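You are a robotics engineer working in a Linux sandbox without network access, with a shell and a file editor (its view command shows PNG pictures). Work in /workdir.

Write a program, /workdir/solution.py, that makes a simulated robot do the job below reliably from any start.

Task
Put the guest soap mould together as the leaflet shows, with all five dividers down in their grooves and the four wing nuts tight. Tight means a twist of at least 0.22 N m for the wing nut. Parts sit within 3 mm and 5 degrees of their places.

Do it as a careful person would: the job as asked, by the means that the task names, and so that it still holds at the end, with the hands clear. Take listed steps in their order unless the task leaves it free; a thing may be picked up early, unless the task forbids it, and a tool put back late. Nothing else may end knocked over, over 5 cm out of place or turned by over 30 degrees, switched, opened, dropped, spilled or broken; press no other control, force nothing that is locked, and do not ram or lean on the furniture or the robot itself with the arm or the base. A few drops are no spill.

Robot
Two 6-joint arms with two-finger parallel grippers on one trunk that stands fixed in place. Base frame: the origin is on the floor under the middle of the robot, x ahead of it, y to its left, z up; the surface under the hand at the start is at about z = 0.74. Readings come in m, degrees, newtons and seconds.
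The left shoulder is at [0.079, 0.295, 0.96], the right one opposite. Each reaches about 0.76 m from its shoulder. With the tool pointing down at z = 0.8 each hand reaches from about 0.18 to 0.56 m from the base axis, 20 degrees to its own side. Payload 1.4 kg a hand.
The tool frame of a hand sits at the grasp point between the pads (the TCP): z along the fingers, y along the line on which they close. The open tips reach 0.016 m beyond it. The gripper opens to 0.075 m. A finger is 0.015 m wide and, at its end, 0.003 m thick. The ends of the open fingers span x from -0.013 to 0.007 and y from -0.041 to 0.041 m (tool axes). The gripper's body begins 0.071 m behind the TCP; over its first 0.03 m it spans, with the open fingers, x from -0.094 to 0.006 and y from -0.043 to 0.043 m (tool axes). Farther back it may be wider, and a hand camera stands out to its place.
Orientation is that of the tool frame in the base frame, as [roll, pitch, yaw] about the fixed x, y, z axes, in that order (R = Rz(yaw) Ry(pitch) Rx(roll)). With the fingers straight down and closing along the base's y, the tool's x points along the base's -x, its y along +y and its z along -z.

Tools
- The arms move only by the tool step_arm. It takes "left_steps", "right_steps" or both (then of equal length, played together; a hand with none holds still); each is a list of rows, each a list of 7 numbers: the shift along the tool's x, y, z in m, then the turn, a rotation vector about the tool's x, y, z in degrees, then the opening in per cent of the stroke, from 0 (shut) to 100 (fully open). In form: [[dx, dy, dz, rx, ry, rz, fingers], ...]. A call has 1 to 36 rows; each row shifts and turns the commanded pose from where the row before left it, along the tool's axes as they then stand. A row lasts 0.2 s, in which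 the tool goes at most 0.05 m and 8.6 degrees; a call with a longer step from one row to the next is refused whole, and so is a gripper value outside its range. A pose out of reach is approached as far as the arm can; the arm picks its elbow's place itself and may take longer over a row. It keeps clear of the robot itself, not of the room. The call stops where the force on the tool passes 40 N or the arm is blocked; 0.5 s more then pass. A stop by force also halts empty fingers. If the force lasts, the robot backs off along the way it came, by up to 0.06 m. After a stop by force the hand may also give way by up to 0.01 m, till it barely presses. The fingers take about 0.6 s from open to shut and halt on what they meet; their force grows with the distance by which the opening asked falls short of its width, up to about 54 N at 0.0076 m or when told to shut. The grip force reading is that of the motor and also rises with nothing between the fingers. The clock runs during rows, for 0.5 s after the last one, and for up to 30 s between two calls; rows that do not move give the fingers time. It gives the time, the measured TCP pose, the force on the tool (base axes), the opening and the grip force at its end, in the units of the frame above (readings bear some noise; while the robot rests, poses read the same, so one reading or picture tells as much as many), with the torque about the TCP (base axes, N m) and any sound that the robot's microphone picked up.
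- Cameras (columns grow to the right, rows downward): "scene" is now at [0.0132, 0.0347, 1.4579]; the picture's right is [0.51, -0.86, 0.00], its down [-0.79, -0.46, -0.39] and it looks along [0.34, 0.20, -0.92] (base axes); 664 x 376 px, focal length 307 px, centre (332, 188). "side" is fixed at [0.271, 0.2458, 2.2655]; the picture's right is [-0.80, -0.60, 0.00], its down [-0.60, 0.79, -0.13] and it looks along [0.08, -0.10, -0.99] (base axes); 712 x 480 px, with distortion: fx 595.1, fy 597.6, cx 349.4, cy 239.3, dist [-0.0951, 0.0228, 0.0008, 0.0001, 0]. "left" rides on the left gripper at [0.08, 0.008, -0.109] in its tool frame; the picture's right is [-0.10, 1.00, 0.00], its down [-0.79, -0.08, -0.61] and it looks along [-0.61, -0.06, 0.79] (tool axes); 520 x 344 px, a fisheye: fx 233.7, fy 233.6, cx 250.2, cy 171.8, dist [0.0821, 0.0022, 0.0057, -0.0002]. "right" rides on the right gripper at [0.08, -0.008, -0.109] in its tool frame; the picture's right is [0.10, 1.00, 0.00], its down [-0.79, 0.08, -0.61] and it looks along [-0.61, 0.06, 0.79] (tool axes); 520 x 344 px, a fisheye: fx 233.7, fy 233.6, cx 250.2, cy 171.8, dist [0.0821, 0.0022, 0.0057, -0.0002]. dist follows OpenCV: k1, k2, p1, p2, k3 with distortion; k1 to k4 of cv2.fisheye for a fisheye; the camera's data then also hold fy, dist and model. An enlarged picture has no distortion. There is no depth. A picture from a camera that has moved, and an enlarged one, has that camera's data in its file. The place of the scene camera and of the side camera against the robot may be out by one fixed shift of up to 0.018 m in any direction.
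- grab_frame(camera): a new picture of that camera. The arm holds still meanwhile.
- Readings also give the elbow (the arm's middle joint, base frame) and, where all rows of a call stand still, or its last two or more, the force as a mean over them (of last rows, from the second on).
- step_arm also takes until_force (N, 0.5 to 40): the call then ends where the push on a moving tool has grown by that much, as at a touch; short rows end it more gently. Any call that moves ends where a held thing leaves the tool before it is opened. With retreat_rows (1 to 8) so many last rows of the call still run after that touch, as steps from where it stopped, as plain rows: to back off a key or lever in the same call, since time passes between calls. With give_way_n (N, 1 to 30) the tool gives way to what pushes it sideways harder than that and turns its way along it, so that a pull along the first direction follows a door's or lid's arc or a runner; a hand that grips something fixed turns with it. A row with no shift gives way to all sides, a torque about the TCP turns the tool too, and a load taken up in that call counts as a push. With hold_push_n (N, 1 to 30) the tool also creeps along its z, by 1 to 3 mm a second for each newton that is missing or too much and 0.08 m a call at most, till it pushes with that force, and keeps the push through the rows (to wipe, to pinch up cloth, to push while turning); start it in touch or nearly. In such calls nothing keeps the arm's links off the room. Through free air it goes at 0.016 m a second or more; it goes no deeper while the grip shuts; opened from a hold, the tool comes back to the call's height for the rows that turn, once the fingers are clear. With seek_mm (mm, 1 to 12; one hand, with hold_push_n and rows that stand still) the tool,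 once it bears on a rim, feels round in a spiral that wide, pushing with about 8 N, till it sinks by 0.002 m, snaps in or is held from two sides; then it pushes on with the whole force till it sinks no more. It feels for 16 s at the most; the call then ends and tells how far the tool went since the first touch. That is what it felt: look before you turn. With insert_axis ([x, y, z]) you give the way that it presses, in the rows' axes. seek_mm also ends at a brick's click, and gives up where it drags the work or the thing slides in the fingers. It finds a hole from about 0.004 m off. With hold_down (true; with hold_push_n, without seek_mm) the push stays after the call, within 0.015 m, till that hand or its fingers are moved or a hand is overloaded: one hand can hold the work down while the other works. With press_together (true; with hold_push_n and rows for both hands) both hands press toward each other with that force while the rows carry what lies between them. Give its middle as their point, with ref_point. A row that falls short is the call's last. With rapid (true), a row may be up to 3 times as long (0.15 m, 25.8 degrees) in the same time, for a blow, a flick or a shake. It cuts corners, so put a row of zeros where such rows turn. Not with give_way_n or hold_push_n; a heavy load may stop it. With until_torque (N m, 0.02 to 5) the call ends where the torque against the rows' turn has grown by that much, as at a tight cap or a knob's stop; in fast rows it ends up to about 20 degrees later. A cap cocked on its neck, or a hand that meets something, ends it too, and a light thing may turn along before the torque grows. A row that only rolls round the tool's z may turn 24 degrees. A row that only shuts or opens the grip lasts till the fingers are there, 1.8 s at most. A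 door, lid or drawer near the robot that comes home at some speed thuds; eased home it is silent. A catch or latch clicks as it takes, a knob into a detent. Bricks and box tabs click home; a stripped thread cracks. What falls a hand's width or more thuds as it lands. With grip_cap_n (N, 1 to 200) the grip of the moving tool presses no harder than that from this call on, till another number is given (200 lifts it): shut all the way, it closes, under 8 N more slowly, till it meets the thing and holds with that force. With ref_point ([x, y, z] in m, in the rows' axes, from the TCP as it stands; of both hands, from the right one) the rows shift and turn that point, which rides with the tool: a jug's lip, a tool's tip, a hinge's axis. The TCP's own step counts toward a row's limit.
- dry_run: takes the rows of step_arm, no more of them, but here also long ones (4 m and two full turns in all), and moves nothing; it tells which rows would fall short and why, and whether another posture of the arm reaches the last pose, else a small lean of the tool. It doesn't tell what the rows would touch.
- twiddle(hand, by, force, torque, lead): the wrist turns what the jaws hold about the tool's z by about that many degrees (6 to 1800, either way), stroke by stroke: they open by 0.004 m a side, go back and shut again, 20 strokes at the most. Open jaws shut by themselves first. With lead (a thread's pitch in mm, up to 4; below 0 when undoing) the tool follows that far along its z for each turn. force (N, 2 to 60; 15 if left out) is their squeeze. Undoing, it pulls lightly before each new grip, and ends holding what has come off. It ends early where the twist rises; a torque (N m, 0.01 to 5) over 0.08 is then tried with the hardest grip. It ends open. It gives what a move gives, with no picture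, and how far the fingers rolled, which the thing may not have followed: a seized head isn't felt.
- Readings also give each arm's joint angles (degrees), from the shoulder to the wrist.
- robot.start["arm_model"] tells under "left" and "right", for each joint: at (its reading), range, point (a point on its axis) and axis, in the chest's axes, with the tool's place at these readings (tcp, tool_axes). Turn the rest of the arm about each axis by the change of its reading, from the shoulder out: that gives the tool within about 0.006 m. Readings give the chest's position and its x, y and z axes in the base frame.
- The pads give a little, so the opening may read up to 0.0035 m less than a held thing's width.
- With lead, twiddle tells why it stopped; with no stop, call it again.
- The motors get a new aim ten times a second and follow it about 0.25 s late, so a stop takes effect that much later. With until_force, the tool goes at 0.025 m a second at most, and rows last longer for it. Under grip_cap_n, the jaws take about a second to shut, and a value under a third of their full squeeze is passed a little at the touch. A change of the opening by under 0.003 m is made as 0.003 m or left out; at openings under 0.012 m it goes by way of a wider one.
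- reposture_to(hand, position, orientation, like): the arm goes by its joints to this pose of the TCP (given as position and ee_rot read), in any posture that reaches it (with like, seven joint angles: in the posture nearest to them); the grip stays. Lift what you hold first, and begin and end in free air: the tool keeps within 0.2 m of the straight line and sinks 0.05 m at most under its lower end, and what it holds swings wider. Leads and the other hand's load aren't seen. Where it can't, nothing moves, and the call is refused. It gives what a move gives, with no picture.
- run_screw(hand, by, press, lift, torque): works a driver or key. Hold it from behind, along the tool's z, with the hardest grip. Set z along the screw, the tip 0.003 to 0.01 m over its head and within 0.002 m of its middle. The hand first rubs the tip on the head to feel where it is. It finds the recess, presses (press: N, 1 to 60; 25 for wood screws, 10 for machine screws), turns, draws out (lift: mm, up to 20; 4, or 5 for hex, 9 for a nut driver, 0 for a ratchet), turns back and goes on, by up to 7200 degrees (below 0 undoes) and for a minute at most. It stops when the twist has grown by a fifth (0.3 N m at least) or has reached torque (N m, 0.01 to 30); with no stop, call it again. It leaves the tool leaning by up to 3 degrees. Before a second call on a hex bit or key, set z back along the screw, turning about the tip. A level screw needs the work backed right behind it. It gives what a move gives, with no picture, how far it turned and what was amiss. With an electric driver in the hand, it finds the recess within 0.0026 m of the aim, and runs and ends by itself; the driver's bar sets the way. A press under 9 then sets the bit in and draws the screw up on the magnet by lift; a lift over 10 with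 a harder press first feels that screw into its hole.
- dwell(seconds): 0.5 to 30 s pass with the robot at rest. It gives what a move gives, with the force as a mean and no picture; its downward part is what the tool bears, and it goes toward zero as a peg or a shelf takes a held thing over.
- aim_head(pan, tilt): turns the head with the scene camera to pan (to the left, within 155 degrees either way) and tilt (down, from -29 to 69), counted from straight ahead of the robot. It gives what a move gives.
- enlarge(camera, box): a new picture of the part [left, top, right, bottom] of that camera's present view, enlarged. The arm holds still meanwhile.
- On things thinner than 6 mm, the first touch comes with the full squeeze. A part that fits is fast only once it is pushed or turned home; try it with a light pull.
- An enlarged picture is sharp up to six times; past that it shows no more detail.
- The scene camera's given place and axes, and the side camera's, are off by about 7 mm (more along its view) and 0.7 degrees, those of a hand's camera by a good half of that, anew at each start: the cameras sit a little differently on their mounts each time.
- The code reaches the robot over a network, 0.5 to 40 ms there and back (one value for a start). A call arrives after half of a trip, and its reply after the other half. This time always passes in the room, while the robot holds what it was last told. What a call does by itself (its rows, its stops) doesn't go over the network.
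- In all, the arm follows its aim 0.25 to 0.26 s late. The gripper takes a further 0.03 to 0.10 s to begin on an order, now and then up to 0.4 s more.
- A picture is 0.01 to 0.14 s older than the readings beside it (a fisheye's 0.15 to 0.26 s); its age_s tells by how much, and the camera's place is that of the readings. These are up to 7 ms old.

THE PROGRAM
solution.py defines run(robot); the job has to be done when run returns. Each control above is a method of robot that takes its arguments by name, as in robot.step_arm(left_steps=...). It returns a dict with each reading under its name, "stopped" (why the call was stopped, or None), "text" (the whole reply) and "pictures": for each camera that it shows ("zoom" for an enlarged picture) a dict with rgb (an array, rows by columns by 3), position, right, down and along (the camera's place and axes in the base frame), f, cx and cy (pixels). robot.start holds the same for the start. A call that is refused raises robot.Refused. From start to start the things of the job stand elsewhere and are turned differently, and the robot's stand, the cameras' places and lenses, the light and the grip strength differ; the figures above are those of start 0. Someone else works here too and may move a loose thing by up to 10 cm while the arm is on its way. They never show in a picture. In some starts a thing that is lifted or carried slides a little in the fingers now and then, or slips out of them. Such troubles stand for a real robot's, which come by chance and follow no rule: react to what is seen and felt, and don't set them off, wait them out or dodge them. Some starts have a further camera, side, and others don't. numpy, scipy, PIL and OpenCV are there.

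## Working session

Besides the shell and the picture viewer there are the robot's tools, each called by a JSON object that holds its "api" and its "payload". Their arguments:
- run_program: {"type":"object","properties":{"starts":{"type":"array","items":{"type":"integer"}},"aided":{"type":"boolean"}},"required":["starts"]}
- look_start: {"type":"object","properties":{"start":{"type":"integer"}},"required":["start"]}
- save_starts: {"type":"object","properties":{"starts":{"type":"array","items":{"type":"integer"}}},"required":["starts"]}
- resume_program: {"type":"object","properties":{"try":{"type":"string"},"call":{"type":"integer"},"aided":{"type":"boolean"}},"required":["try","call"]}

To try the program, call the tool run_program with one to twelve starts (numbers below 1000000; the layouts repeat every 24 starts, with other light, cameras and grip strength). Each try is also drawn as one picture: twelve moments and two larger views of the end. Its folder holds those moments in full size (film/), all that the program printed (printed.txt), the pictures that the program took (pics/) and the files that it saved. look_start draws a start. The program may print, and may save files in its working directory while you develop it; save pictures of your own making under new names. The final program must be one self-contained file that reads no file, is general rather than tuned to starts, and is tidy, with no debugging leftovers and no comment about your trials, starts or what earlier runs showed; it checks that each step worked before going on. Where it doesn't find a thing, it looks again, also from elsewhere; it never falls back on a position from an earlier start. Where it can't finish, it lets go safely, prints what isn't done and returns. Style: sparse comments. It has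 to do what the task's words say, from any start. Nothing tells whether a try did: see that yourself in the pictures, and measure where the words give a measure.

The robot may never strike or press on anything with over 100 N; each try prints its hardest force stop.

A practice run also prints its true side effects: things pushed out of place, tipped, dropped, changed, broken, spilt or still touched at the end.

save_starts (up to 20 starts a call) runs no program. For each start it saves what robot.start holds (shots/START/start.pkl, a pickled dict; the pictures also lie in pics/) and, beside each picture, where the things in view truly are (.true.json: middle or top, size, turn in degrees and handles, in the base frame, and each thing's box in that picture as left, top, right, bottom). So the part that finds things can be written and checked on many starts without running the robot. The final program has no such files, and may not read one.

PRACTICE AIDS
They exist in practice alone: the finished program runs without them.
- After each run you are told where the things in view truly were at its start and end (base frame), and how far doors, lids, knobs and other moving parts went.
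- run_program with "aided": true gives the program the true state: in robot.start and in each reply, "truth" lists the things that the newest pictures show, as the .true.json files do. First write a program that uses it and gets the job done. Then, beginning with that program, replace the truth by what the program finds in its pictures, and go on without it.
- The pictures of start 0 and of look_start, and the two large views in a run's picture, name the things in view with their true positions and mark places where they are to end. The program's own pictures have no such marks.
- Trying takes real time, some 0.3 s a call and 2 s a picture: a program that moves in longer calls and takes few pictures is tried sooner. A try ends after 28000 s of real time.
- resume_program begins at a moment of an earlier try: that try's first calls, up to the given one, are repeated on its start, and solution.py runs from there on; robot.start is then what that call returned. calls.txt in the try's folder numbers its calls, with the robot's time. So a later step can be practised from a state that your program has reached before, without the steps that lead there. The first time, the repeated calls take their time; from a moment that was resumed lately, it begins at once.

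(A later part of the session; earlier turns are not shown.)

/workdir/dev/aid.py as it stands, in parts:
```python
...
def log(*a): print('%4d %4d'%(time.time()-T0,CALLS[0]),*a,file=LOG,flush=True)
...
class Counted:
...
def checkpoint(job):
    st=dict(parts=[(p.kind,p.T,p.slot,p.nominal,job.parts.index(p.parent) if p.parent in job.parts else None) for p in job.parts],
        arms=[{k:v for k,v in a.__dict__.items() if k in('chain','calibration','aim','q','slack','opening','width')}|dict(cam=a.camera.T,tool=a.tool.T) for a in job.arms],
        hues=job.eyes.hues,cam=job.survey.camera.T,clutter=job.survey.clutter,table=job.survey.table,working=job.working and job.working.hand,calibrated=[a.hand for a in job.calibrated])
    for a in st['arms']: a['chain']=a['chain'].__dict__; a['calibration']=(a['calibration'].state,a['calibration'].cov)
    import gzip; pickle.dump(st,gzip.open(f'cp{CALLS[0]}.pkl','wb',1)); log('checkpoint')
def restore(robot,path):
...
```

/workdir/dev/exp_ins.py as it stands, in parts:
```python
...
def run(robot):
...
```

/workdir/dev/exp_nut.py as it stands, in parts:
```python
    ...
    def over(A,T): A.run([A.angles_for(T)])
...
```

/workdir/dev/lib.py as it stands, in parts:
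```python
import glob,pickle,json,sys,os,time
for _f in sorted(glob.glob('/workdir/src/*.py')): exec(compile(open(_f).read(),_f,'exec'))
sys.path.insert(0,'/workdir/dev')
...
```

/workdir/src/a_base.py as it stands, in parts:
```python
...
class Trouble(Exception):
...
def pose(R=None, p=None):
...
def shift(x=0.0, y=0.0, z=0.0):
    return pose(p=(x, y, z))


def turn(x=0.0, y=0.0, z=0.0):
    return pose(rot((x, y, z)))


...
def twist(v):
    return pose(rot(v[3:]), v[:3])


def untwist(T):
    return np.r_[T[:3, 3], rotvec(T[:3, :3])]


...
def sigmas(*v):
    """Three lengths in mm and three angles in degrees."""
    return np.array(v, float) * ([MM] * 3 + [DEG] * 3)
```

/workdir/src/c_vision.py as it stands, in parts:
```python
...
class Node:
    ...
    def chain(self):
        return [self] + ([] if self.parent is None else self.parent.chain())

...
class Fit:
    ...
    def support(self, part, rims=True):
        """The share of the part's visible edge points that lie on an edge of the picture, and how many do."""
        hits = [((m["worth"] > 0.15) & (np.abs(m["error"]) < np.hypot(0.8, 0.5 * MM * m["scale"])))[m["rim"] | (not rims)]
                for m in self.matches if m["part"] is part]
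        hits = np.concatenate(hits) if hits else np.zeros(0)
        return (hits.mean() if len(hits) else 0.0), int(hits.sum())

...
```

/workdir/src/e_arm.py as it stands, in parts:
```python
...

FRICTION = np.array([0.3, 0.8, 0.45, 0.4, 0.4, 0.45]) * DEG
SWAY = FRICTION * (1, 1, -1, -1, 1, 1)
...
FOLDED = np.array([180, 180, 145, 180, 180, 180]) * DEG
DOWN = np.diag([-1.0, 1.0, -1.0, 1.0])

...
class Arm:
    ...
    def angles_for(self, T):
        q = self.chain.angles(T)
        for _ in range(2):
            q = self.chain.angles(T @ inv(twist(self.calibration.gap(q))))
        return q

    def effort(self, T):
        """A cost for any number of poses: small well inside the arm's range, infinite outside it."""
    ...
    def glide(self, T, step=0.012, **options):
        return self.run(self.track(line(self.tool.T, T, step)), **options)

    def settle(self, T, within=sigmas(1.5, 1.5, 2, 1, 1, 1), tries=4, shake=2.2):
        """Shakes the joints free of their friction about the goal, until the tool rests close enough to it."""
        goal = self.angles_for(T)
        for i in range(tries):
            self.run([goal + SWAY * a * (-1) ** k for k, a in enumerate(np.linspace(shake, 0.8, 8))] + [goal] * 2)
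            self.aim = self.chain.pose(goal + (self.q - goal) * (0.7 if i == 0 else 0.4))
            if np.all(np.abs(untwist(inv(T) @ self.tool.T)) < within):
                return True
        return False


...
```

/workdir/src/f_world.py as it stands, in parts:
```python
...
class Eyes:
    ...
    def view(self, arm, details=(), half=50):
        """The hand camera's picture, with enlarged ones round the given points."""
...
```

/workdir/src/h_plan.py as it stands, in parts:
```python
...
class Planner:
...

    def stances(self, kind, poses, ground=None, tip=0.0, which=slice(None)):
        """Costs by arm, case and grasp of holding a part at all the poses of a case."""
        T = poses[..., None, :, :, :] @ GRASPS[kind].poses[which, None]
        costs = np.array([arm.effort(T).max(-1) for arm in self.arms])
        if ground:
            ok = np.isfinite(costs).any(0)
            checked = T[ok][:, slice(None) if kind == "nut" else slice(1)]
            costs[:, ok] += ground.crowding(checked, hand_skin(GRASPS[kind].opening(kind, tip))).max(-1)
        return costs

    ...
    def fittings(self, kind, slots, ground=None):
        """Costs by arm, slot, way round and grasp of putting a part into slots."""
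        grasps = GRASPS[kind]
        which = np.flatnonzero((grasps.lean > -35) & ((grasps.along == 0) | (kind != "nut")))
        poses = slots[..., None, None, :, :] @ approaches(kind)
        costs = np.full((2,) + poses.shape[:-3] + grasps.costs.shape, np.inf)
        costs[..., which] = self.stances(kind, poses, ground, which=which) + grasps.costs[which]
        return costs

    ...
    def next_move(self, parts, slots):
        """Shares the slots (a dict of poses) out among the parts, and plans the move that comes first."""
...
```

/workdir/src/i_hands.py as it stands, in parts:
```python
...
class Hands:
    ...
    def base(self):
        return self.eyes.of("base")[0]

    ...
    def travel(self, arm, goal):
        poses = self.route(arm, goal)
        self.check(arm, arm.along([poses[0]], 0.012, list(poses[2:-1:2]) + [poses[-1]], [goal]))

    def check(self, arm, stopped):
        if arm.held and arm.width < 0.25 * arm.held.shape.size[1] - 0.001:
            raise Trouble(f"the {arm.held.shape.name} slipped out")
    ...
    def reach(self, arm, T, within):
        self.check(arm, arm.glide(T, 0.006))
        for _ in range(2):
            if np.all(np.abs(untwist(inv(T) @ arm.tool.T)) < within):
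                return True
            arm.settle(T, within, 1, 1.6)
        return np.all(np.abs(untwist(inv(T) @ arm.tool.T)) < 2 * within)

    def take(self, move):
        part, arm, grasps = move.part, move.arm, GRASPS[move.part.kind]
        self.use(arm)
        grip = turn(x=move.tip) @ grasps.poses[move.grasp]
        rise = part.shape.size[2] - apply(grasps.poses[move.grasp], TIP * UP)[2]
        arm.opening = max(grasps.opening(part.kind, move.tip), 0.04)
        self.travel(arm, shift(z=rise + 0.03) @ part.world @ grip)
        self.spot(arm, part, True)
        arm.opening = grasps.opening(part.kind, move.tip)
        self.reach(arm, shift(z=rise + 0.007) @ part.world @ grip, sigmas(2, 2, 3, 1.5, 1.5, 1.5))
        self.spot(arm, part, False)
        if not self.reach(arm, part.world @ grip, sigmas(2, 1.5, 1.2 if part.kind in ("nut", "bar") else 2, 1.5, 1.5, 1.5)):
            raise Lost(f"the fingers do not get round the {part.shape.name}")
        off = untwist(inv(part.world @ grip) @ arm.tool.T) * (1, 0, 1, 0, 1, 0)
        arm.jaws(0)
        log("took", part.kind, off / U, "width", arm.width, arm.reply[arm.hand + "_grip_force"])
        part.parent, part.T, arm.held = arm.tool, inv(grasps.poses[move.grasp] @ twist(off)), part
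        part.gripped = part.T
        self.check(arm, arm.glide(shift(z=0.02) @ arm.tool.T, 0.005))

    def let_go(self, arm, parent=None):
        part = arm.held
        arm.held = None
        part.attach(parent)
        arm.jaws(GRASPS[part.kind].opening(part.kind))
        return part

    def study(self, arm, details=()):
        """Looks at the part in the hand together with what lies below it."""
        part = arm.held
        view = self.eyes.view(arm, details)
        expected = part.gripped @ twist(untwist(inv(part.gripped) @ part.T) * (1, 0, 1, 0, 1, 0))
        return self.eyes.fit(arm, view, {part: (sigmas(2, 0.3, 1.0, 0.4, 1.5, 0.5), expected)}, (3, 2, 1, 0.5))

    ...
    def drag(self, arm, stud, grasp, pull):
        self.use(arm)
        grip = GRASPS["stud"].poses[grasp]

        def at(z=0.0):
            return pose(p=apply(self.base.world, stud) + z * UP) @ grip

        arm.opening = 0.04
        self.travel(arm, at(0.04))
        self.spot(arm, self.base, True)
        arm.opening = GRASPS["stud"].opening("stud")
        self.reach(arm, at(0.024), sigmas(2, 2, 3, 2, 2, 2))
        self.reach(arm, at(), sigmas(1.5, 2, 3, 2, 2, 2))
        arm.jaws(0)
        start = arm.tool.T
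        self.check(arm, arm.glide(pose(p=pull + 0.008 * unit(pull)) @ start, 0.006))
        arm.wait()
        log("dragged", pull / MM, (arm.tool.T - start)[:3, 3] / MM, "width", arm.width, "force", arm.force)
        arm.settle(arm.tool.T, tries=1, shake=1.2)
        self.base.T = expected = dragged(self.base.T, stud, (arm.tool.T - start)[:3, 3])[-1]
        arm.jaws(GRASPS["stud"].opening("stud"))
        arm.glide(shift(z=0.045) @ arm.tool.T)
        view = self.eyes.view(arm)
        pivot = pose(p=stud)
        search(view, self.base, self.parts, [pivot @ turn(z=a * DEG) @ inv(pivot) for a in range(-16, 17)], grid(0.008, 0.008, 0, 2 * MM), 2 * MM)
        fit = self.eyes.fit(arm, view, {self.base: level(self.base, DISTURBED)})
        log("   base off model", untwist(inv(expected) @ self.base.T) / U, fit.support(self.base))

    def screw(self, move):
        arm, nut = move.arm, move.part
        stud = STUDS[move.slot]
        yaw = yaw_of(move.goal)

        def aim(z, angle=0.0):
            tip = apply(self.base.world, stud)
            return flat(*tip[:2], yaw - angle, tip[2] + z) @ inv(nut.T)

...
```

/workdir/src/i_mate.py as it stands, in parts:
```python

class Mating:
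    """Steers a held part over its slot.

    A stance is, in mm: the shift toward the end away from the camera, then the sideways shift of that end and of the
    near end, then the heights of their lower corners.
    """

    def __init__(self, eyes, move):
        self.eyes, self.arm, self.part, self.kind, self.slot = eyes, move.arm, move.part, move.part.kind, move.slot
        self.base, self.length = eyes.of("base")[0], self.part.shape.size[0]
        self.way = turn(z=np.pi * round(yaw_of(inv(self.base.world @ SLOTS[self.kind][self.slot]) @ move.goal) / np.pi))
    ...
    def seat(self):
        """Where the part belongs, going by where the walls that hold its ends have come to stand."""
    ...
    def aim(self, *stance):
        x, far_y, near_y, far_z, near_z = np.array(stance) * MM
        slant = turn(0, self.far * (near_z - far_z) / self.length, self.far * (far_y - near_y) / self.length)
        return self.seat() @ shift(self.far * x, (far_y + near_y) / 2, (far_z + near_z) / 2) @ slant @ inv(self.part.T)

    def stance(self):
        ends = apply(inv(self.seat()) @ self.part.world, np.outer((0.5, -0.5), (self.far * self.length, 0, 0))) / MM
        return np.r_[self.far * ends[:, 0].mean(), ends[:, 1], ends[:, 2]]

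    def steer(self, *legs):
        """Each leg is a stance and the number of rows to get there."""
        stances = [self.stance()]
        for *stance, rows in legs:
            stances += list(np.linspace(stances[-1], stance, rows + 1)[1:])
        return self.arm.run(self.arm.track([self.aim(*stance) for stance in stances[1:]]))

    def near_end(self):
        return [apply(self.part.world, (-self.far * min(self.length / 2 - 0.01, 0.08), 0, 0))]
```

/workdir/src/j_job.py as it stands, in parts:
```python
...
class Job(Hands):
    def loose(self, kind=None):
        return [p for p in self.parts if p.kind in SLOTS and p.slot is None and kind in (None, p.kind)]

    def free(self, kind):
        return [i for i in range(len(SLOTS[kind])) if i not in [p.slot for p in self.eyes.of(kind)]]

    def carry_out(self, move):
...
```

```bash
cd /workdir; grep -A0 "^chest axes" -A2 runs/023_start0/log.txt | cut -c1-200 | tail -3; cat > dev/sub.py <<'E'
def sub(f,a,b,n=1):
    f=f if '/' in f else [x for x in __import__('glob').glob('/workdir/src/*.py') if x.split('/')[-1].startswith(f)][0]
    s=open(f).read(); assert a in s,(f,a); assert n!=1 or s.count(a)==1,(f,a,s.count(a)); open(f,'w').write(s.replace(a,b) if n!=1 else s.replace(a,b,1))
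E
python3 - <<'E'
exec(open('/workdir/dev/sub.py').read())
sub('e_','FRICTION = np.array([0.3, 0.8, 0.45, 0.4, 0.4, 0.45]) * DEG','FRICTION = np.array([0.28, 0.76, 0.55, 0.45, 0.42, 0.44]) * DEG')
sub('e_','''    def settle(self, T, within=sigmas(1.5, 1.5, 2, 1, 1, 1), tries=4, shake=2.2):
        """Shakes the joints free of their friction about the goal, until the tool rests close enough to it."""
        goal = self.angles_for(T)
        for i in range(tries):
            self.run([goal + SWAY * a * (-1) ** k for k, a in enumerate(np.linspace(shake, 0.8, 8))] + [goal] * 2)
            self.aim = self.chain.pose(goal + (self.q - goal) * (0.7 if i == 0 else 0.4))
            if np.all(np.abs(untwist(inv(T) @ self.tool.T)) < within):
                return True
        return False
''','''    def error(self, T):
        return untwist(inv(T) @ self.tool.T)

    def trim(self, T, gain):
        """In free air, part of what the tool misses its goal by is put down to a drift of the command."""
        self.aim = self.aim @ twist(np.clip(self.error(T), -DRIFT, DRIFT) * np.repeat((gain, gain / 2.5), 3))

    def shake(self, T, size=2.2):
        """Sways the joints about the goal, less and less, which frees them of their friction."""
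        goal = self.angles_for(T)
        return self.run([goal + SWAY * a * (-1) ** k for k, a in enumerate(np.linspace(size, 0.8, 8))] + [goal] * 2)

    def settle(self, T, within, tries=3):
        for _ in range(tries):
            if np.all(np.abs(self.error(T)) < within):
                return True
            self.shake(T)
            self.trim(T, 0.5)
        return np.all(np.abs(self.error(T)) < within)
''')
sub('e_','''DOWN = np.diag''','''DRIFT = sigmas(4, 4, 4, 1, 1, 1)
DOWN = np.diag''')
sub('i_h','''[goal]))

    def check''','''[goal]))
        arm.trim(goal, 0.35)

    def check''')
sub('i_h','''        for _ in range(2):
            if np.all(np.abs(untwist(inv(T) @ arm.tool.T)) < within):
                return True
            arm.settle(T, within, 1, 1.6)
        return np.all(np.abs(untwist(inv(T) @ arm.tool.T)) < 2 * within)
''','''        arm.trim(T, 0.35)
        e = arm.error(T)
        arm.settle(T, within, 2)
        log("   reach", e / U, arm.error(T) / U, arm.force)
        return np.all(np.abs(arm.error(T)) < 2 * within)
''')
sub('i_h','sigmas(2, 1.5, 1.2 if part.kind in ("nut", "bar") else 2, 1.5, 1.5, 1.5)','sigmas(2, 1.5, 1.2 if part.kind in ("nut", "bar") else 3.5, 1.5, 1.5, 1.5)')
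sub('i_h','sigmas(2, 2, 3, 1.5, 1.5, 1.5))','sigmas(3, 2.5, 4, 1.5, 1.5, 1.5))')
E
echo "exec(open('/workdir/dev/exp_ins.py').read())" > solution.py
```

```text
--
chest axes: [[1.0, 0.0, 0.0], [0.0, 1.0, 0.0], [0.0, 0.0, 1.0]]
head pan, tilt: [30.4, 66.9] [ 1.71 -0.75 -3.08  0.   -0.3   0.  ]
```

{"api": "resume_program", "payload": {"try": "021_start0", "call": 249}}

```text
start 0: the program ran to its end; ended at 641 s after 116 calls; force stops 0; side effects: gm long0 is still touched; picture: runs/024_start0/film.png
truly, at the start (base frame, m): mould base middle [0.442, 0.121, 0.783], turned -95.0 degrees; long mould wall middle [0.577, 0.408, 0.761], turned 26.0 degrees; short mould wall middle [0.306, 0.439, 0.761], turned -172.0 degrees; clamp bar middle [0.252, 0.156, 0.747], turned -87.0 degrees; long mould wall middle [0.32, 0.311, 0.761], turned 173.0 degrees; short mould wall middle [0.288, 0.5, 0.761], turned 3.0 degrees; clamp bar middle [0.307, 0.13, 0.747], turned -89.0 degrees; long divider middle [0.501, -0.039, 0.771], turned -1.0 degrees; long divider middle [0.5, -0.074, 0.771], turned -1.0 degrees; short divider middle [0.5, -0.109, 0.771], turned -1.0 degrees; short divider middle [0.499, -0.144, 0.771], turned -1.0 degrees; short divider middle [0.499, -0.179, 0.771], turned -1.0 degrees; wing nut middle [0.361, -0.067, 0.749], turned 155.0 degrees; wing nut middle [0.355, -0.139, 0.749], turned -99.0 degrees; wing nut middle [0.581, 0.019, 0.749], turned -132.0 degrees; wing nut middle [0.294, -0.086, 0.749], turned -4.0 degrees
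truly, at the end (base frame, m): mould base middle [0.302, 0.128, 0.783], turned -88.0 degrees; long mould wall middle [0.229, 0.126, 0.781], turned -88.0 degrees; short mould wall middle [0.298, 0.22, 0.781], turned -178.0 degrees; clamp bar middle [0.431, 0.413, 0.747], turned 30.0 degrees; long mould wall middle [0.374, 0.13, 0.781], turned 92.0 degrees; short mould wall middle [0.303, 0.037, 0.781], turned 2.0 degrees; clamp bar middle [0.283, -0.155, 0.747], turned 135.0 degrees; long divider middle [0.323, 0.129, 0.837], turned 92.0 degrees; long divider middle [0.279, 0.127, 0.785], turned 92.0 degrees; short divider middle [0.5, -0.109, 0.771], turned -1.0 degrees; short divider middle [0.499, -0.144, 0.771], turned -1.0 degrees; short divider middle [0.499, -0.179, 0.771], turned -1.0 degrees; wing nut middle [0.361, -0.067, 0.749], turned 155.0 degrees; wing nut middle [0.355, -0.139, 0.749], turned -99.0 degrees; wing nut middle [0.581, 0.019, 0.749], turned -132.0 degrees; wing nut middle [0.294, -0.086, 0.749], turned -4.0 degrees
```

```bash
cd /workdir; cat runs/024_start0/log.txt | cut -c1-170
```

```text
   0  249 yellow>0 r c0.2 dx14 l-10
   4  251   . fit1 r [-0.8  0.2 -1.3  0.1 -0.1  0. ] ba:1.00/34 lo:1.00/19 ra:0.97/89 ye:0.96/165 bl:0.86/104 bl:0.70/66 bl:0.93/102
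   5  252    reach [-1.32  0.79 -1.3   0.31 -0.27 -0.22] [-1.32  0.79 -1.3   0.31 -0.27 -0.22] [1.2 0.6 0.7]
   6  254   . fit2 r [ 0.4  0.2 -0.3  0.1 -0.1 -0. ] ba:1.00/33 lo:1.00/18 ra:0.95/74 ye:0.93/154 bl:0.86/107 bl:0.74/67 bl:0.84/90
   7  255    reach [ 1.93 -0.13  3.49  0.32  0.36 -0.16] [ 1.93 -0.13  3.49  0.32  0.36 -0.16] [-0.8 -0.2  0.2]
   8  256 took yellow [ 1.93 -0.    3.49  0.    0.36 -0.  ] width 0.0021 54.0
  18  261   . fit3 r [ 0.5  0.1  2.2  0.3  0.1 -0. ] lo:0.64/144 lo:0.82/178 sh:0.75/94 ye:0.72/76 ye:0.79/79
  18  261   .    held change [-1.22  0.04  0.06  0.27 -0.02 -0.09] sd [0.51 0.2  0.93 0.15 0.63 0.17] 0.72/76
  18  261 TRIAL 0 [ 0.  0. -0.  0. -0.]
  20  262   inside [-7.06 -0.45 -0.4  35.77 48.36] [0.8 0.1 0.3]
  22  263   pushed [-1.58  0.8   1.09 32.68 47.92] [-1.2 -4.6 -0.7]
  28  264   swept  [ 0.71  1.03  1.02 26.44 41.43] [ 0.2  0.5 -0.6]
  31  265   lowered [ 1.64  0.88  0.34 26.83 31.92] [ 2.   3.3 -1.2]
  37  266   swept  [ 0.7   0.92  1.   28.57 32.28] [ 0.1  0.9 -0.5]
  39  267   RESULT True [-0.01  1.08  0.81 23.64 25.93] [ 1.1  2.7 -0.9]
  42  269   . fit4 r [ 0.4 -0.1  1.8  0.1  0.2 -0. ] lo:0.59/128 lo:0.73/133 sh:0.72/89 ye:0.82/76 ye:0.85/70
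  42  269   .    held change [ 0.04  0.02  0.05  0.05  0.06 -0.06] sd [1.35 0.2  0.92 0.17 1.02 0.18] 0.82/76
  42  269   seen [-0.43  0.77  0.17 21.4  24.4 ]
  50  273   . fit5 r [-0.3  0.   0.3  0.  -0.  -0. ] lo:0.67/143 lo:0.79/171 sh:0.75/83 ye:0.80/85 ye:0.86/89
  50  273   .    held change [-0.1   0.02  0.09 -0.07 -0.01  0.07] sd [0.32 0.2  0.92 0.15 0.56 0.17] 0.80/85
  50  273 TRIAL 1 [-0.23  1.31 -0.36  0.15 -1.42]
  52  274   inside [-8.98  1.8  -0.73 32.18 44.13] [-0.1 -0.8  0.1]
  54  275   pushed [-1.48  1.47  0.65 32.61 46.37] [-2.4 -3.5  0.1]
  61  276   swept  [ 1.87  1.1  -0.49 34.28 46.53] [-2.9 -5.2 -1. ]
  65  277   lowered [ 1.92  1.52 -0.73 28.55 31.17] [ 1.6  3.2 -0.2]
  74  278   swept  [ 1.95  1.69  0.28 32.39 34.13] [-3.5 -4.6 -1.2]
  77  279   RESULT True [ 0.39  1.69 -0.18 24.87 25.07] [3.3 4.6 0.4]
  79  281   . fit6 r [ 0.5 -0.1  1.3  0.1  0.1  0. ] lo:0.61/134 lo:0.74/134 sh:0.71/82 ye:0.80/72 ye:0.86/69
  79  281   .    held change [ 0.03  0.    0.01  0.03 -0.2  -0.04] sd [1.38 0.2  0.97 0.18 1.06 0.18] 0.80/72
  79  281   seen [-0.34  1.    0.08 23.64 23.52]
  87  285   . fit7 r [ 0.2 -0.1  0.3  0.  -0.  -0. ] lo:0.67/143 lo:0.80/177 sh:0.73/84 ye:0.80/83 ye:0.81/85
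  87  285   .    held change [-0.05  0.    0.02 -0.02 -0.14  0.04] sd [0.34 0.2  0.98 0.15 0.5  0.17] 0.80/83
  87  285 TRIAL 2 [ 0.76  0.15 -0.68  0.87 -0.59]
  90  286   inside [-5.69 -0.12 -1.72 37.43 48.92] [-0.7 -1.   0.1]
  93  287   pushed [ 1.61  0.79  0.22 34.33 47.03] [-1.7 -5.4 -1.3]
 101  288   swept  [ 1.6   1.51  0.04 31.17 45.1 ] [-1.5 -1.9 -0.9]
 105  289   lowered [ 1.74  0.89 -0.37 28.08 31.8 ] [1.1 2.7 0.3]
 112  290   swept  [ 1.56  0.73 -0.26 30.24 32.7 ] [-0.6 -0.3  0.2]
 115  291   RESULT True [ 0.29  0.81  0.08 24.11 25.68] [ 2.2  2.7 -1. ]
 121  295   . fit8 r [ 0.1  0.2  1.1  0.1  0.1 -0. ] lo:0.68/150 lo:0.79/169 sh:0.74/95 ye:0.79/82 ye:0.80/82
 121  295   .    held change [ 0.   -0.01  0.02 -0.01 -0.04 -0.01] sd [0.37 0.2  0.98 0.15 0.48 0.16] 0.79/82
 121  295 TRIAL 3 [-0.14 -1.46 -0.39 -0.89 -0.71]
 125  296   inside [-6.51 -1.88 -0.82 37.59 50.09] [0.3 0.  1.6]
 127  297   pushed [-1.38  0.27  1.54 32.56 48.93] [-1.8 -3.6 -1. ]
 134  298   swept  [ 1.24  0.5   1.16 33.07 48.  ] [-1.2 -3.1  0.5]
 138  299   lowered [ 0.75 -0.29  0.57 25.72 31.31] [ 1.8  3.2 -0.7]
 144  300   swept  [ 0.99 -0.35  0.78 31.46 35.48] [-3.1 -5.2 -0.8]
 146  301   RESULT True [-0.72 -0.1   0.03 22.74 25.85] [1.4 4.  0.1]
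 151  305   . fit9 r [-0.1  0.1  0.9  0.   0.1 -0. ] lo:0.66/144 lo:0.78/164 sh:0.73/87 ye:0.80/83 ye:0.81/84
 151  305   .    held change [-0.02  0.02  0.04  0.    0.05  0.02] sd [0.34 0.2  0.95 0.15 0.47 0.16] 0.80/83
 151  305 TRIAL 4 [ 0.75 -0.88 -0.06  1.44  1.38]
 154  306   inside [-8.08 -0.12  0.61 30.63 45.08] [ 0.7 -0.4  0.1]
 157  307   pushed [-1.07  0.81  1.69 33.47 50.02] [0.6 0.4 0.2]
 163  308   swept  [ 2.47  0.64  0.67 34.49 48.71] [ 0.2 -0.5  0.6]
 166  309   lowered [ 1.47  1.    1.36 28.96 33.53] [ 0.8  1.5 -0.2]
 173  310   swept  [ 1.98 -0.44  0.73 33.83 37.77] [-2.3 -4.9 -0.8]
 175  311   RESULT True [-0.09  0.5   1.18 24.17 27.79] [ 1.2  3.  -1.1]
 181  315   . fit10 r [-0.   0.1  0.9  0.   0.1 -0.1] lo:0.68/151 lo:0.77/165 sh:0.71/87 ye:0.80/83 ye:0.81/82
 181  315   .    held change [-0.01 -0.01  0.02  0.02 -0.03 -0.01] sd [0.34 0.2  0.97 0.15 0.49 0.16] 0.80/83
 181  315 TRIAL 5 [ 0.67  0.16 -0.89 -1.02  1.41]
 184  316   inside [-7.22  0.06 -0.66 31.14 47.35] [1.1 2.1 0.6]
 186  317   pushed [ 1.76  1.33  0.52 31.97 48.52] [-0.7 -2.7 -0.7]
 191  318   swept  [ 2.46  1.77  0.25 32.45 49.23] [-1.8 -2.8 -0.7]
 194  319   lowered [ 2.27  1.95 -0.19 26.73 33.53] [ 1.9  3.8 -0.1]
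 201  320   swept  [ 2.06  0.5   0.01 31.81 38.31] [-2.2 -2.8 -0.2]
 203  321   RESULT True [ 0.26  1.5  -0.2  21.08 27.22] [1.6 2.8 0.5]
 208  325   . fit11 r [ 0.1 -0.2  0.3  0.1  0.   0. ] lo:0.70/153 lo:0.78/163 sh:0.75/88 ye:0.79/82 ye:0.83/86
 208  325   .    held change [-0.    0.    0.03 -0.03  0.02  0.  ] sd [0.36 0.2  0.97 0.15 0.5  0.16] 0.79/82
 208  325 TRIAL 6 [ 0.05 -1.54  0.49  0.83  0.34]
 211  326   inside [-5.72 -1.44  0.96 37.87 50.41] [ 0.5 -1.1 -0.8]
 213  327   pushed [-1.04  0.45  2.55 33.56 49.08] [-1.4 -3.5 -0.1]
 218  328   swept  [ 2.26  0.79  2.13 33.83 47.58] [-1.1 -2.6  0.2]
 220  329   lowered [ 0.87  0.2   2.1  37.5  40.76] [1.3 3.7 2.9]
 226  330   swept  [ 2.66 -1.83 -0.04 36.51 38.82] [-0.6 -0.1 -0.4]
 229  331   RESULT True [ 0.63 -0.54  0.96 25.74 27.08] [1.2 4.5 0.1]
 234  335   . fit12 r [0.3 0.  0.8 0.  0.1 0. ] lo:0.68/150 lo:0.75/155 sh:0.73/89 ye:0.73/78 ye:0.85/86
 234  335   .    held change [-0.18  0.01  0.    0.03  0.23  0.01] sd [0.59 0.2  0.98 0.15 0.57 0.16] 0.73/78
 234  335 TRIAL 7 [ 1.25 -1.84  0.11 -0.12 -1.31]
 237  336   inside [-5.45 -1.19  0.77 34.22 46.04] [-0.1 -0.6 -0.5]
 239  337   pushed [-1.24 -0.72  1.47 32.45 47.58] [-2.3 -4.6 -0.5]
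 245  338   swept  [ 1.69  0.94  2.32 32.66 46.67] [-2.4 -2.6 -0.7]
 248  339   lowered [ 1.12  0.27  1.88 36.7  40.41] [1.7 3.7 1.9]
 255  340   swept  [ 1.76 -0.99  0.72 32.07 35.12] [-1.8 -2.7 -0.1]
 257  341   RESULT True [ 0.68 -0.89  0.66 23.31 24.86] [ 1.4  2.9 -0.5]
 263  345   . fit13 r [ 0.1 -0.   0.4  0.   0.   0. ] lo:0.69/151 lo:0.79/165 sh:0.72/86 ye:0.79/86 ye:0.83/85
 263  345   .    held change [-0.2   0.01  0.01 -0.    0.29  0.01] sd [0.37 0.2  0.98 0.15 0.47 0.16] 0.79/86
 263  345 TRIAL 8 [ 0.42  1.41  0.37 -0.72  1.02]
 266  346   inside [-5.8   0.29 -0.59 36.63 51.18] [-1.9 -0.8 -0.5]
 268  347   pushed [-1.08  3.14  2.22 32.78 50.09] [-2.  -3.9 -0.9]
 275  348   swept  [-1.78  4.86  3.75 30.71 49.43] [-2.2 -3.2  0.1]
 278  349   lowered [-2.86  4.33  3.26 32.55 41.15] [2.1 2.  1.3]
 285  350   swept  [-2.25  3.58  1.93 32.55 40.45] [-1.7 -2.9 -1. ]
 287  351   RESULT False [-1.87  2.22  1.1  35.19 40.16] [0.  2.2 2.2]
 292  355   . fit14 r [ 0.2 -0.1  0.3  0.   0.  -0. ] lo:0.67/143 lo:0.81/181 sh:0.75/74 ye:0.78/85 ye:0.88/91
 292  355   .    held change [-0.12  0.03  0.02  0.02  0.16  0.02] sd [0.34 0.2  0.97 0.15 0.5  0.16] 0.78/85
 292  355 TRIAL 9 [ 0.03  0.04  1.01 -1.06  0.96]
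 294  356   inside [-6.77  0.06  0.97 31.   46.9 ] [0.  0.3 0.3]
 296  357   pushed [ 2.14  1.2   1.88 32.05 48.67] [-0.7 -0.7  0.2]
 303  358   swept  [ 1.89  2.15  2.43 32.71 49.3 ] [-0.6 -3.2 -0.2]
 307  359   lowered [ 1.28  0.39  0.52 26.24 33.87] [ 1.2  3.5 -0.3]
 314  360   swept  [ 1.47 -0.96  0.53 32.33 38.12] [-0.5 -0.7  0.3]
 316  361   RESULT True [ 0.17  1.    0.83 23.87 28.64] [2.6 6.2 0.3]
 322  365   . fit15 r [-0.1  0.1  0.3  0.   0.1 -0. ] lo:0.68/142 lo:0.81/181 sh:0.77/78 ye:0.79/86 ye:0.83/86
 322  365   .    held change [-0.01 -0.02  0.01 -0.    0.04 -0.01] sd [0.34 0.2  0.97 0.15 0.52 0.16] 0.79/86
```

```bash
cd /workdir; python3 -c "
import pickle,numpy as np
np.set_printoptions(precision=2,suppress=True,linewidth=200)
for i,(h,d,t,q,f,m) in enumerate(pickle.load(open('runs/024_start0/st.pkl','rb'))[5:42]): print(i,np.degrees(d),t,np.degrees(q).round(1),f,m)"
```

```text
0 [ 0.15 -1.77 -0.01  0.32 -0.29  0.12] [ 0.35  0.73  0.68  0.34 -0.1  -0.  ] [30.3 60.9 38.  72.4  3.9 35.2] [-1.7 -0.2 -1.1] [ 0.02 -0.04 -0.01]
1 [ 0.32 -1.44  0.95 -0.79 -0.51 -0.19] [ 0.05 -0.58 -1.06 -0.89  0.01 -0.07] [ 58.6  55.5  36.6  79.3  -5.1 -29. ] [2.  3.4 0.5] [-0.07  0.02 -0.01]
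2 [ 0.25 -1.43  1.3  -1.05 -0.53 -0.26] [-0.07 -0.37 -0.76 -0.68 -0.   -0.02] [ 58.6  55.5  36.5  79.3  -5.1 -29. ] [1.58 2.41 0.2 ] [-0.01  0.03 -0.04]
3 [ 0.23 -0.18  1.34 -1.03  0.35  0.44] [-0.28 -0.21 -0.21 -0.13  0.1  -0.05] [ 59.3  60.   29.1  84.9  -2.9 -28.7] [0.8 0.1 0.3] [0.02 0.   0.02]
4 [ 0.48  0.44 -0.48 -0.5   0.04  0.53] [-0.67  0.86  1.22  1.13  0.21  0.03] [ 59.8  64.1  21.7  89.   -2.6 -28.1] [-1.2 -4.6 -0.7] [-0.02  0.01  0.02]
5 [-0.08 -0.36 -0.3   0.15 -0.36 -0.35] [-0.    0.25  0.05 -0.11 -0.01  0.04] [ 59.8  64.9  21.7  88.3  -2.7 -28.1] [ 0.2  0.5 -0.6] [-0.03  0.01 -0.05]
6 [-0.28 -2.51  2.17 -1.64 -0.96 -0.28] [ 0.01  0.13 -0.66 -0.91  0.08 -0.08] [ 59.2  58.8  34.4  78.8  -4.3 -28.7] [ 2.   3.3 -1.2] [-0.08 -0.06 -0.01]
7 [-0.14  0.04 -0.65  0.25 -0.53 -0.36] [ 0.16  0.17 -0.06 -0.17 -0.08  0.03] [ 59.   57.8  36.2  77.7  -4.5 -28.7] [ 0.1  0.9 -0.5] [-0.02  0.03 -0.03]
8 [-0.23 -1.98  1.19 -0.72 -0.58 -0.36] [ 0.19  0.08 -0.53 -0.68 -0.06  0.  ] [ 58.9  57.1  38.8  75.4  -4.8 -28.9] [ 1.1  2.7 -0.9] [-0.03  0.   -0.05]
9 [-0.24 -2.2   0.79 -0.41 -0.42  0.22] [ 0.21  0.43  0.27  0.04 -0.05 -0.03] [ 58.8  56.2  34.8  80.3  -5.1 -28.6] [-0.4  0.  -0.9] [ 0.   -0.02  0.04]
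10 [-0.26 -2.15  0.68 -0.31 -0.51  0.19] [-0.04  0.46  0.22 -0.03  0.02  0.02] [ 58.8  56.2  34.9  80.2  -5.  -28.5] [ 0.06  0.07 -1.02] [ 0.   -0.02 -0.03]
11 [ 0.32  0.19  0.79 -0.8   0.44  0.05] [-0.18  0.04  0.17  0.19  0.06  0.01] [ 59.1  58.5  32.8  82.6  -3.3 -29.3] [-0.1 -0.8  0.1] [-0.01  0.   -0.01]
12 [ 0.4   0.2  -0.07 -0.65 -0.43  0.29] [ 0.12  0.43  0.97  1.04 -0.04  0.08] [ 59.7  62.4  25.2  86.8  -2.9 -28. ] [-2.4 -3.5  0.1] [-0.01  0.    0.02]
13 [-0.06 -0.2   1.01 -0.85 -0.4  -0.33] [-0.14  1.09  1.58  1.4   0.06  0.12] [ 59.6  62.8  24.1  87.   -3.1 -28.3] [-2.9 -5.2 -1. ] [ 0.01 -0.05 -0.01]
14 [-0.18 -2.32  2.04 -1.48 -0.78 -0.18] [ 0.1  -0.31 -0.86 -0.85  0.01 -0.01] [ 58.9  57.4  37.   77.   -4.8 -29. ] [ 1.6  3.2 -0.2] [-0.05 -0.03 -0.06]
15 [-0.23 -0.22  0.58 -0.61 -0.47 -0.45] [ 0.2   1.22  1.79  1.38 -0.1   0.21] [ 59.   56.8  37.4  77.   -5.  -28.7] [-3.5 -4.6 -1.2] [ 0.02 -0.01 -0.07]
16 [-0.25 -1.83  1.08 -0.5  -0.65 -0.38] [-0.2  -0.88 -1.63 -1.36  0.04 -0.11] [ 58.7  55.8  41.1  73.7  -5.2 -29. ] [3.3 4.6 0.4] [ 0.    0.04 -0.02]
17 [ 0.06 -1.49 -0.02  0.09  0.39  0.38] [-0.01  0.51  0.41  0.16 -0.05  0.02] [ 58.9  55.9  34.9  80.3  -5.  -28.7] [-0.4 -0.7 -1. ] [0.06 0.02 0.  ]
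18 [ 0.09 -1.45  0.07  0.05  0.45  0.39] [ 0.09  0.55  0.46  0.2  -0.05  0.01] [ 58.8  55.8  34.8  80.4  -5.1 -28.7] [-0.58 -0.68 -1.  ] [0.02 0.01 0.02]
19 [ 0.18 -0.51  2.31 -1.69  0.27 -0.09] [ 0.03  0.12  0.3   0.33 -0.05  0.04] [ 59.4  60.4  28.2  85.4  -2.9 -29.1] [-0.7 -1.   0.1] [-0.01  0.05  0.  ]
20 [ 0.31  0.09  0.31 -0.62 -0.25  0.42] [-0.62  1.21  1.53  1.31  0.19  0.01] [ 59.9  64.5  20.9  89.1  -3.  -28.1] [-1.7 -5.4 -1.3] [ 0.01 -0.01  0.06]
21 [-0.24 -0.36  0.64 -0.73 -0.72 -0.24] [ 0.13  0.68  0.73  0.55 -0.02  0.07] [ 59.9  64.9  20.7  89.1  -2.5 -28.3] [-1.5 -1.9 -0.9] [-0.01 -0.05 -0.01]
22 [-0.23 -2.38  2.04 -1.68 -0.94 -0.26] [ 0.24 -0.44 -0.77 -0.65 -0.02 -0.05] [ 59.1  58.7  34.5  78.8  -4.5 -28.9] [1.1 2.7 0.3] [-0.07 -0.02  0.  ]
23 [-0.1  -0.2   0.08 -0.28 -0.51 -0.25] [ 0.17 -0.01  0.12  0.16 -0.03  0.02] [ 59.   58.   35.4  78.2  -4.8 -28.9] [-0.6 -0.3  0.2] [-0.03 -0.01  0.  ]
24 [-0.28 -2.17  1.55 -1.03 -0.79 -0.23] [-0.25  0.05 -0.67 -0.83  0.12 -0.07] [ 58.9  57.3  38.4  75.7  -4.8 -28.8] [ 2.2  2.7 -1. ] [-0.03 -0.03 -0.03]
25 [-0.28 -1.96  0.19 -0.02 -0.73  0.32] [-0.27  0.2  -0.2  -0.4   0.12 -0.07] [ 58.9  56.7  34.3  80.7  -4.6 -28.6] [ 1.3  1.  -0.8] [ 0.   -0.04  0.01]
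26 [-0.26 -2.    0.24 -0.04 -0.73  0.34] [ 0.1   0.38  0.15 -0.09 -0.01 -0.01] [ 58.9  56.8  34.2  80.7  -4.6 -28.6] [-0.07  0.25 -0.95] [ 0.02 -0.05  0.01]
27 [ 0.13 -0.22  1.68 -1.33  0.22  0.4 ] [-0.11 -0.73 -0.38  0.02  0.05 -0.02] [ 59.4  60.8  27.3  86.1  -2.6 -28.2] [0.3 0.  1.6] [-0.02  0.03  0.01]
28 [ 0.43 -1.35  3.32 -3.02 -0.3   0.46] [-0.14  0.9   1.06  0.94 -0.    0.03] [ 59.7  67.2  15.6  92.9  -2.8 -27.6] [-1.8 -3.6 -1. ] [0.03 0.02 0.04]
29 [-0.19 -0.69  2.05 -1.8  -0.27 -0.31] [-0.3   0.14  0.6   0.82  0.09  0.05] [ 59.8  66.5  17.   91.6  -2.7 -27.7] [-1.2 -3.1  0.5] [-0.01  0.01  0.  ]
30 [-0.47 -2.28  1.76 -1.49 -1.09 -0.42] [ 0.08 -0.08 -0.73 -0.86  0.   -0.07] [ 59.3  59.4  33.4  79.6  -4.  -28.1] [ 1.8  3.2 -0.7] [-0.05  0.    0.  ]
31 [-0.2  -0.13  0.62 -0.89 -0.41 -0.37] [-0.09  1.05  1.7   1.44  0.05  0.16] [ 59.   58.8  33.5  79.8  -4.5 -28.2] [-3.1 -5.2 -0.8] [ 0.01 -0.06 -0.04]
32 [-0.41 -1.96  1.23 -0.87 -0.82 -0.19] [ 0.45 -0.55 -1.12 -1.   -0.1  -0.05] [ 59.   57.8  37.4  76.5  -4.4 -28.6] [1.4 4.  0.1] [-0.04 -0.03 -0.01]
33 [-0.34 -2.3   0.96 -0.73 -0.41 -0.11] [ 0.12  0.74  0.92  0.66 -0.04  0.06] [ 58.9  57.2  33.2  81.6  -4.9 -29. ] [-1.7 -2.3 -1. ] [ 0.02 -0.02  0.01]
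34 [-0.32 -2.21  0.88 -0.65 -0.36 -0.09] [-0.02  0.49  0.24 -0.04  0.01  0.  ] [ 58.9  57.1  33.3  81.5  -5.  -29. ] [ 0.02 -0.01 -1.11] [ 0.02 -0.03 -0.01]
35 [ 0.22 -1.12  1.43 -1.15  0.35  0.51] [-0.4  -0.06 -0.04 -0.01  0.15 -0.02] [ 59.4  61.3  27.5  86.   -2.7 -28. ] [ 0.7 -0.4  0.1] [ 0.   -0.02 -0.01]
36 [ 0.34 -1.16  2.66 -2.62 -0.53  0.56] [-0.16 -0.12 -0.14 -0.11  0.06 -0.01] [ 59.9  66.8  16.2  92.7  -2.6 -27.4] [0.6 0.4 0.2] [-0.04  0.02 -0.01]
```

```bash
cd /workdir; python3 - <<'E'
exec(open('/workdir/dev/sub.py').read())
s=open('src/i_mate.py').read()
s=s.replace('''    def near_end(self):''','''    def over(self, height):
        return self.aim(0, 0, 0, height, height)

    def hover(self):
        if self.kind in ON_STUDS:
            return self.over(self.entry + 12)
        return self.aim(-6.5, 0, 0, self.entry + 9, self.entry + 21)

    def onto_studs(self):
        above, below = self.over(self.entry + 4), self.entry - 9
        self.arm.glide(above, 0.003)
        self.arm.settle(above, sigmas(1, 1, 2.5, 0.8, 0.5, 0.4), 4)
        log("  above", self.stance())
        self.steer((0, 0, 0, below, below, 5))
        for size in (2.2, 3):
            log("  pressed", self.stance(), self.arm.force)
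            if self.stance()[3:].max() < self.entry - 4.5:
                return True
            self.arm.shake(self.over(below), size)
        return self.stance()[3:].max() < self.entry - 4.5

    def into_grooves(self, wide):
        """The far end dips into the mould and feels along the wall for its groove; then the near end comes down."""
        top, push = WALL_H / MM, 3.5
        sweep = ((0.55 * wide, 2), (-wide, 6), (wide, 7), (0, 3))
        follow = -1 if self.kind == "blue" else 1
        self.steer((-6.5, 0, 0, top - 6, top + 6, 6), (push, 0, 0, top - 6, top + 6, 4),
                   *[(push, y, follow * y, top - 6, top + 6, rows) for y, rows in sweep], (push, 0, 0, top - 7, top - 7, 6))
        log("  lowered", self.stance(), self.arm.force)
        if self.stance()[4] > top - 4:
            self.steer(*[(push, 0, y, top - 7, top - 7, rows) for y, rows in sweep], (1.5, 0, 0, top - 9, top - 9, 2))
            log("  swept", self.stance(), self.arm.force)
        return self.stance()[3:].max() < top - 4

    def enter(self, attempt):
        return self.onto_studs() if self.kind in ON_STUDS else self.into_grooves(4.5 + attempt)

    def press_home(self):
        """Goes down with the part, and shakes it where it sticks."""
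        for push in (3, 6, 9, 12):
            height = self.stance()[3:].mean()
            self.steer((0, 0, 0, -push, -push, 1 + int(height / 5))) if push == 3 else None
            self.arm.shake(self.over(max(self.stance()[3:].mean(), 0) - push), 1.8 + 0.1 * push)
            log("  down", self.stance(), self.arm.force)
            if self.stance()[3:].max() < 2:
                break
        self.arm.run([self.arm.q] * 2)

    def near_end(self):''')
s=s.replace('''

class Mating:''','''

ON_STUDS = ("long", "bar")


class Mating:''',1)
open('src/i_mate.py','w').write(s)
sub('i_h','''    def screw(self, move):''','''    def insert(self, move):
        arm, part = move.arm, move.part
        mating = Mating(self.eyes, move)
        self.travel(arm, mating.hover())
        for attempt in range(5):
            arm.shake(mating.hover())
            arm.trim(mating.hover(), 0.7)
            self.study(arm, mating.near_end())
            if mating.enter(attempt):
                break
            arm.glide(shift(z=0.012) @ arm.tool.T, 0.005)
            self.check(arm, arm.glide(mating.hover(), 0.005))
        else:
            raise Trouble(f"the {part.shape.name} does not go in")
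        mating.press_home()
        part.slot, part.nominal = move.slot, SLOTS[part.kind][move.slot] @ mating.way
        self.let_go(arm, self.base)
        part.T = inv(self.base.world) @ mating.seat()
        arm.glide(shift(z=0.045) @ arm.tool.T, 0.008)
        fit = self.eyes.fit(arm, self.eyes.view(arm), {part: sigmas(1, 1, 2, 1, 1, 0.5)})
        log("  placed", part.kind, untwist(inv(part.nominal) @ part.T) / U, fit.support(part))

    def screw(self, move):''')
sub('i_h','arm.settle(arm.tool.T, tries=1, shake=1.2)','arm.shake(arm.tool.T, 1.2)')
sub('h_','''        costs = np.array([arm.effort(T).max(-1) for arm in self.arms])
''','''        costs = np.array([arm.effort(T).max(-1) for arm in self.arms])
        if dip:
            costs = np.maximum(costs, [arm.effort(T[..., -1, :, :] @ shift(z=0.02) @ turn(y=dip)) for arm in self.arms])
''')
sub('h_','ground=None, tip=0.0, which=slice(None)):','ground=None, tip=0.0, which=slice(None), dip=0.0):')
sub('h_','self.stances(kind, poses, ground, which=which) + grasps.costs[which]','self.stances(kind, poses, ground, which=which, dip=5 * DEG * (kind in ("short", *DIVIDERS))) + grasps.costs[which]')
E
cat > solution.py <<'E'
exec(open('/workdir/dev/aid.py').read())
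def run(robot):
    try:
        job=restore(Counted(robot),'/workdir/runs/021_start0/cp249.pkl')
        for kind in list(SLOTS)[:-1]:
            while job.loose(kind):
                job.carry_out(job.planner.next_move(job.loose(kind), {i: job.base.world @ SLOTS[kind][i] for i in job.free(kind)}))
                checkpoint(job)
    except Exception: log(traceback.format_exc())
E
```

```text
(no output)
```

{"api": "resume_program", "payload": {"try": "021_start0", "call": 249}}

```text
start 0: the program ran to its end; ended at 694 s after 130 calls; force stops 0; side effects: none; picture: runs/025_start0/film.png
truly, at the start (base frame, m): mould base middle [0.442, 0.121, 0.783], turned -95.0 degrees; long mould wall middle [0.577, 0.408, 0.761], turned 26.0 degrees; short mould wall middle [0.306, 0.439, 0.761], turned -172.0 degrees; clamp bar middle [0.252, 0.156, 0.747], turned -87.0 degrees; long mould wall middle [0.32, 0.311, 0.761], turned 173.0 degrees; short mould wall middle [0.288, 0.5, 0.761], turned 3.0 degrees; clamp bar middle [0.307, 0.13, 0.747], turned -89.0 degrees; long divider middle [0.501, -0.039, 0.771], turned -1.0 degrees; long divider middle [0.5, -0.074, 0.771], turned -1.0 degrees; short divider middle [0.5, -0.109, 0.771], turned -1.0 degrees; short divider middle [0.499, -0.144, 0.771], turned -1.0 degrees; short divider middle [0.499, -0.179, 0.771], turned -1.0 degrees; wing nut middle [0.361, -0.067, 0.749], turned 155.0 degrees; wing nut middle [0.355, -0.139, 0.749], turned -99.0 degrees; wing nut middle [0.581, 0.019, 0.749], turned -132.0 degrees; wing nut middle [0.294, -0.086, 0.749], turned -4.0 degrees
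truly, at the end (base frame, m): mould base middle [0.302, 0.128, 0.783], turned -88.0 degrees; long mould wall middle [0.23, 0.125, 0.781], turned -88.0 degrees; short mould wall middle [0.3, 0.219, 0.781], turned -178.0 degrees; clamp bar middle [0.299, 0.235, 0.809], turned 2.0 degrees; long mould wall middle [0.374, 0.13, 0.781], turned 92.0 degrees; short mould wall middle [0.306, 0.037, 0.781], turned 2.0 degrees; clamp bar middle [0.306, 0.02, 0.809], turned 2.0 degrees; long divider middle [0.324, 0.128, 0.785], turned 92.0 degrees; long divider middle [0.281, 0.127, 0.785], turned 92.0 degrees; short divider middle [0.304, 0.085, 0.785], turned 2.0 degrees; short divider middle [0.303, 0.128, 0.785], turned 2.0 degrees; short divider middle [0.301, 0.171, 0.785], turned 2.0 degrees; wing nut middle [0.361, -0.067, 0.749], turned 155.0 degrees; wing nut middle [0.355, -0.139, 0.749], turned -99.0 degrees; wing nut middle [0.581, 0.019, 0.749], turned -132.0 degrees; wing nut middle [0.294, -0.086, 0.749], turned -4.0 degrees
```

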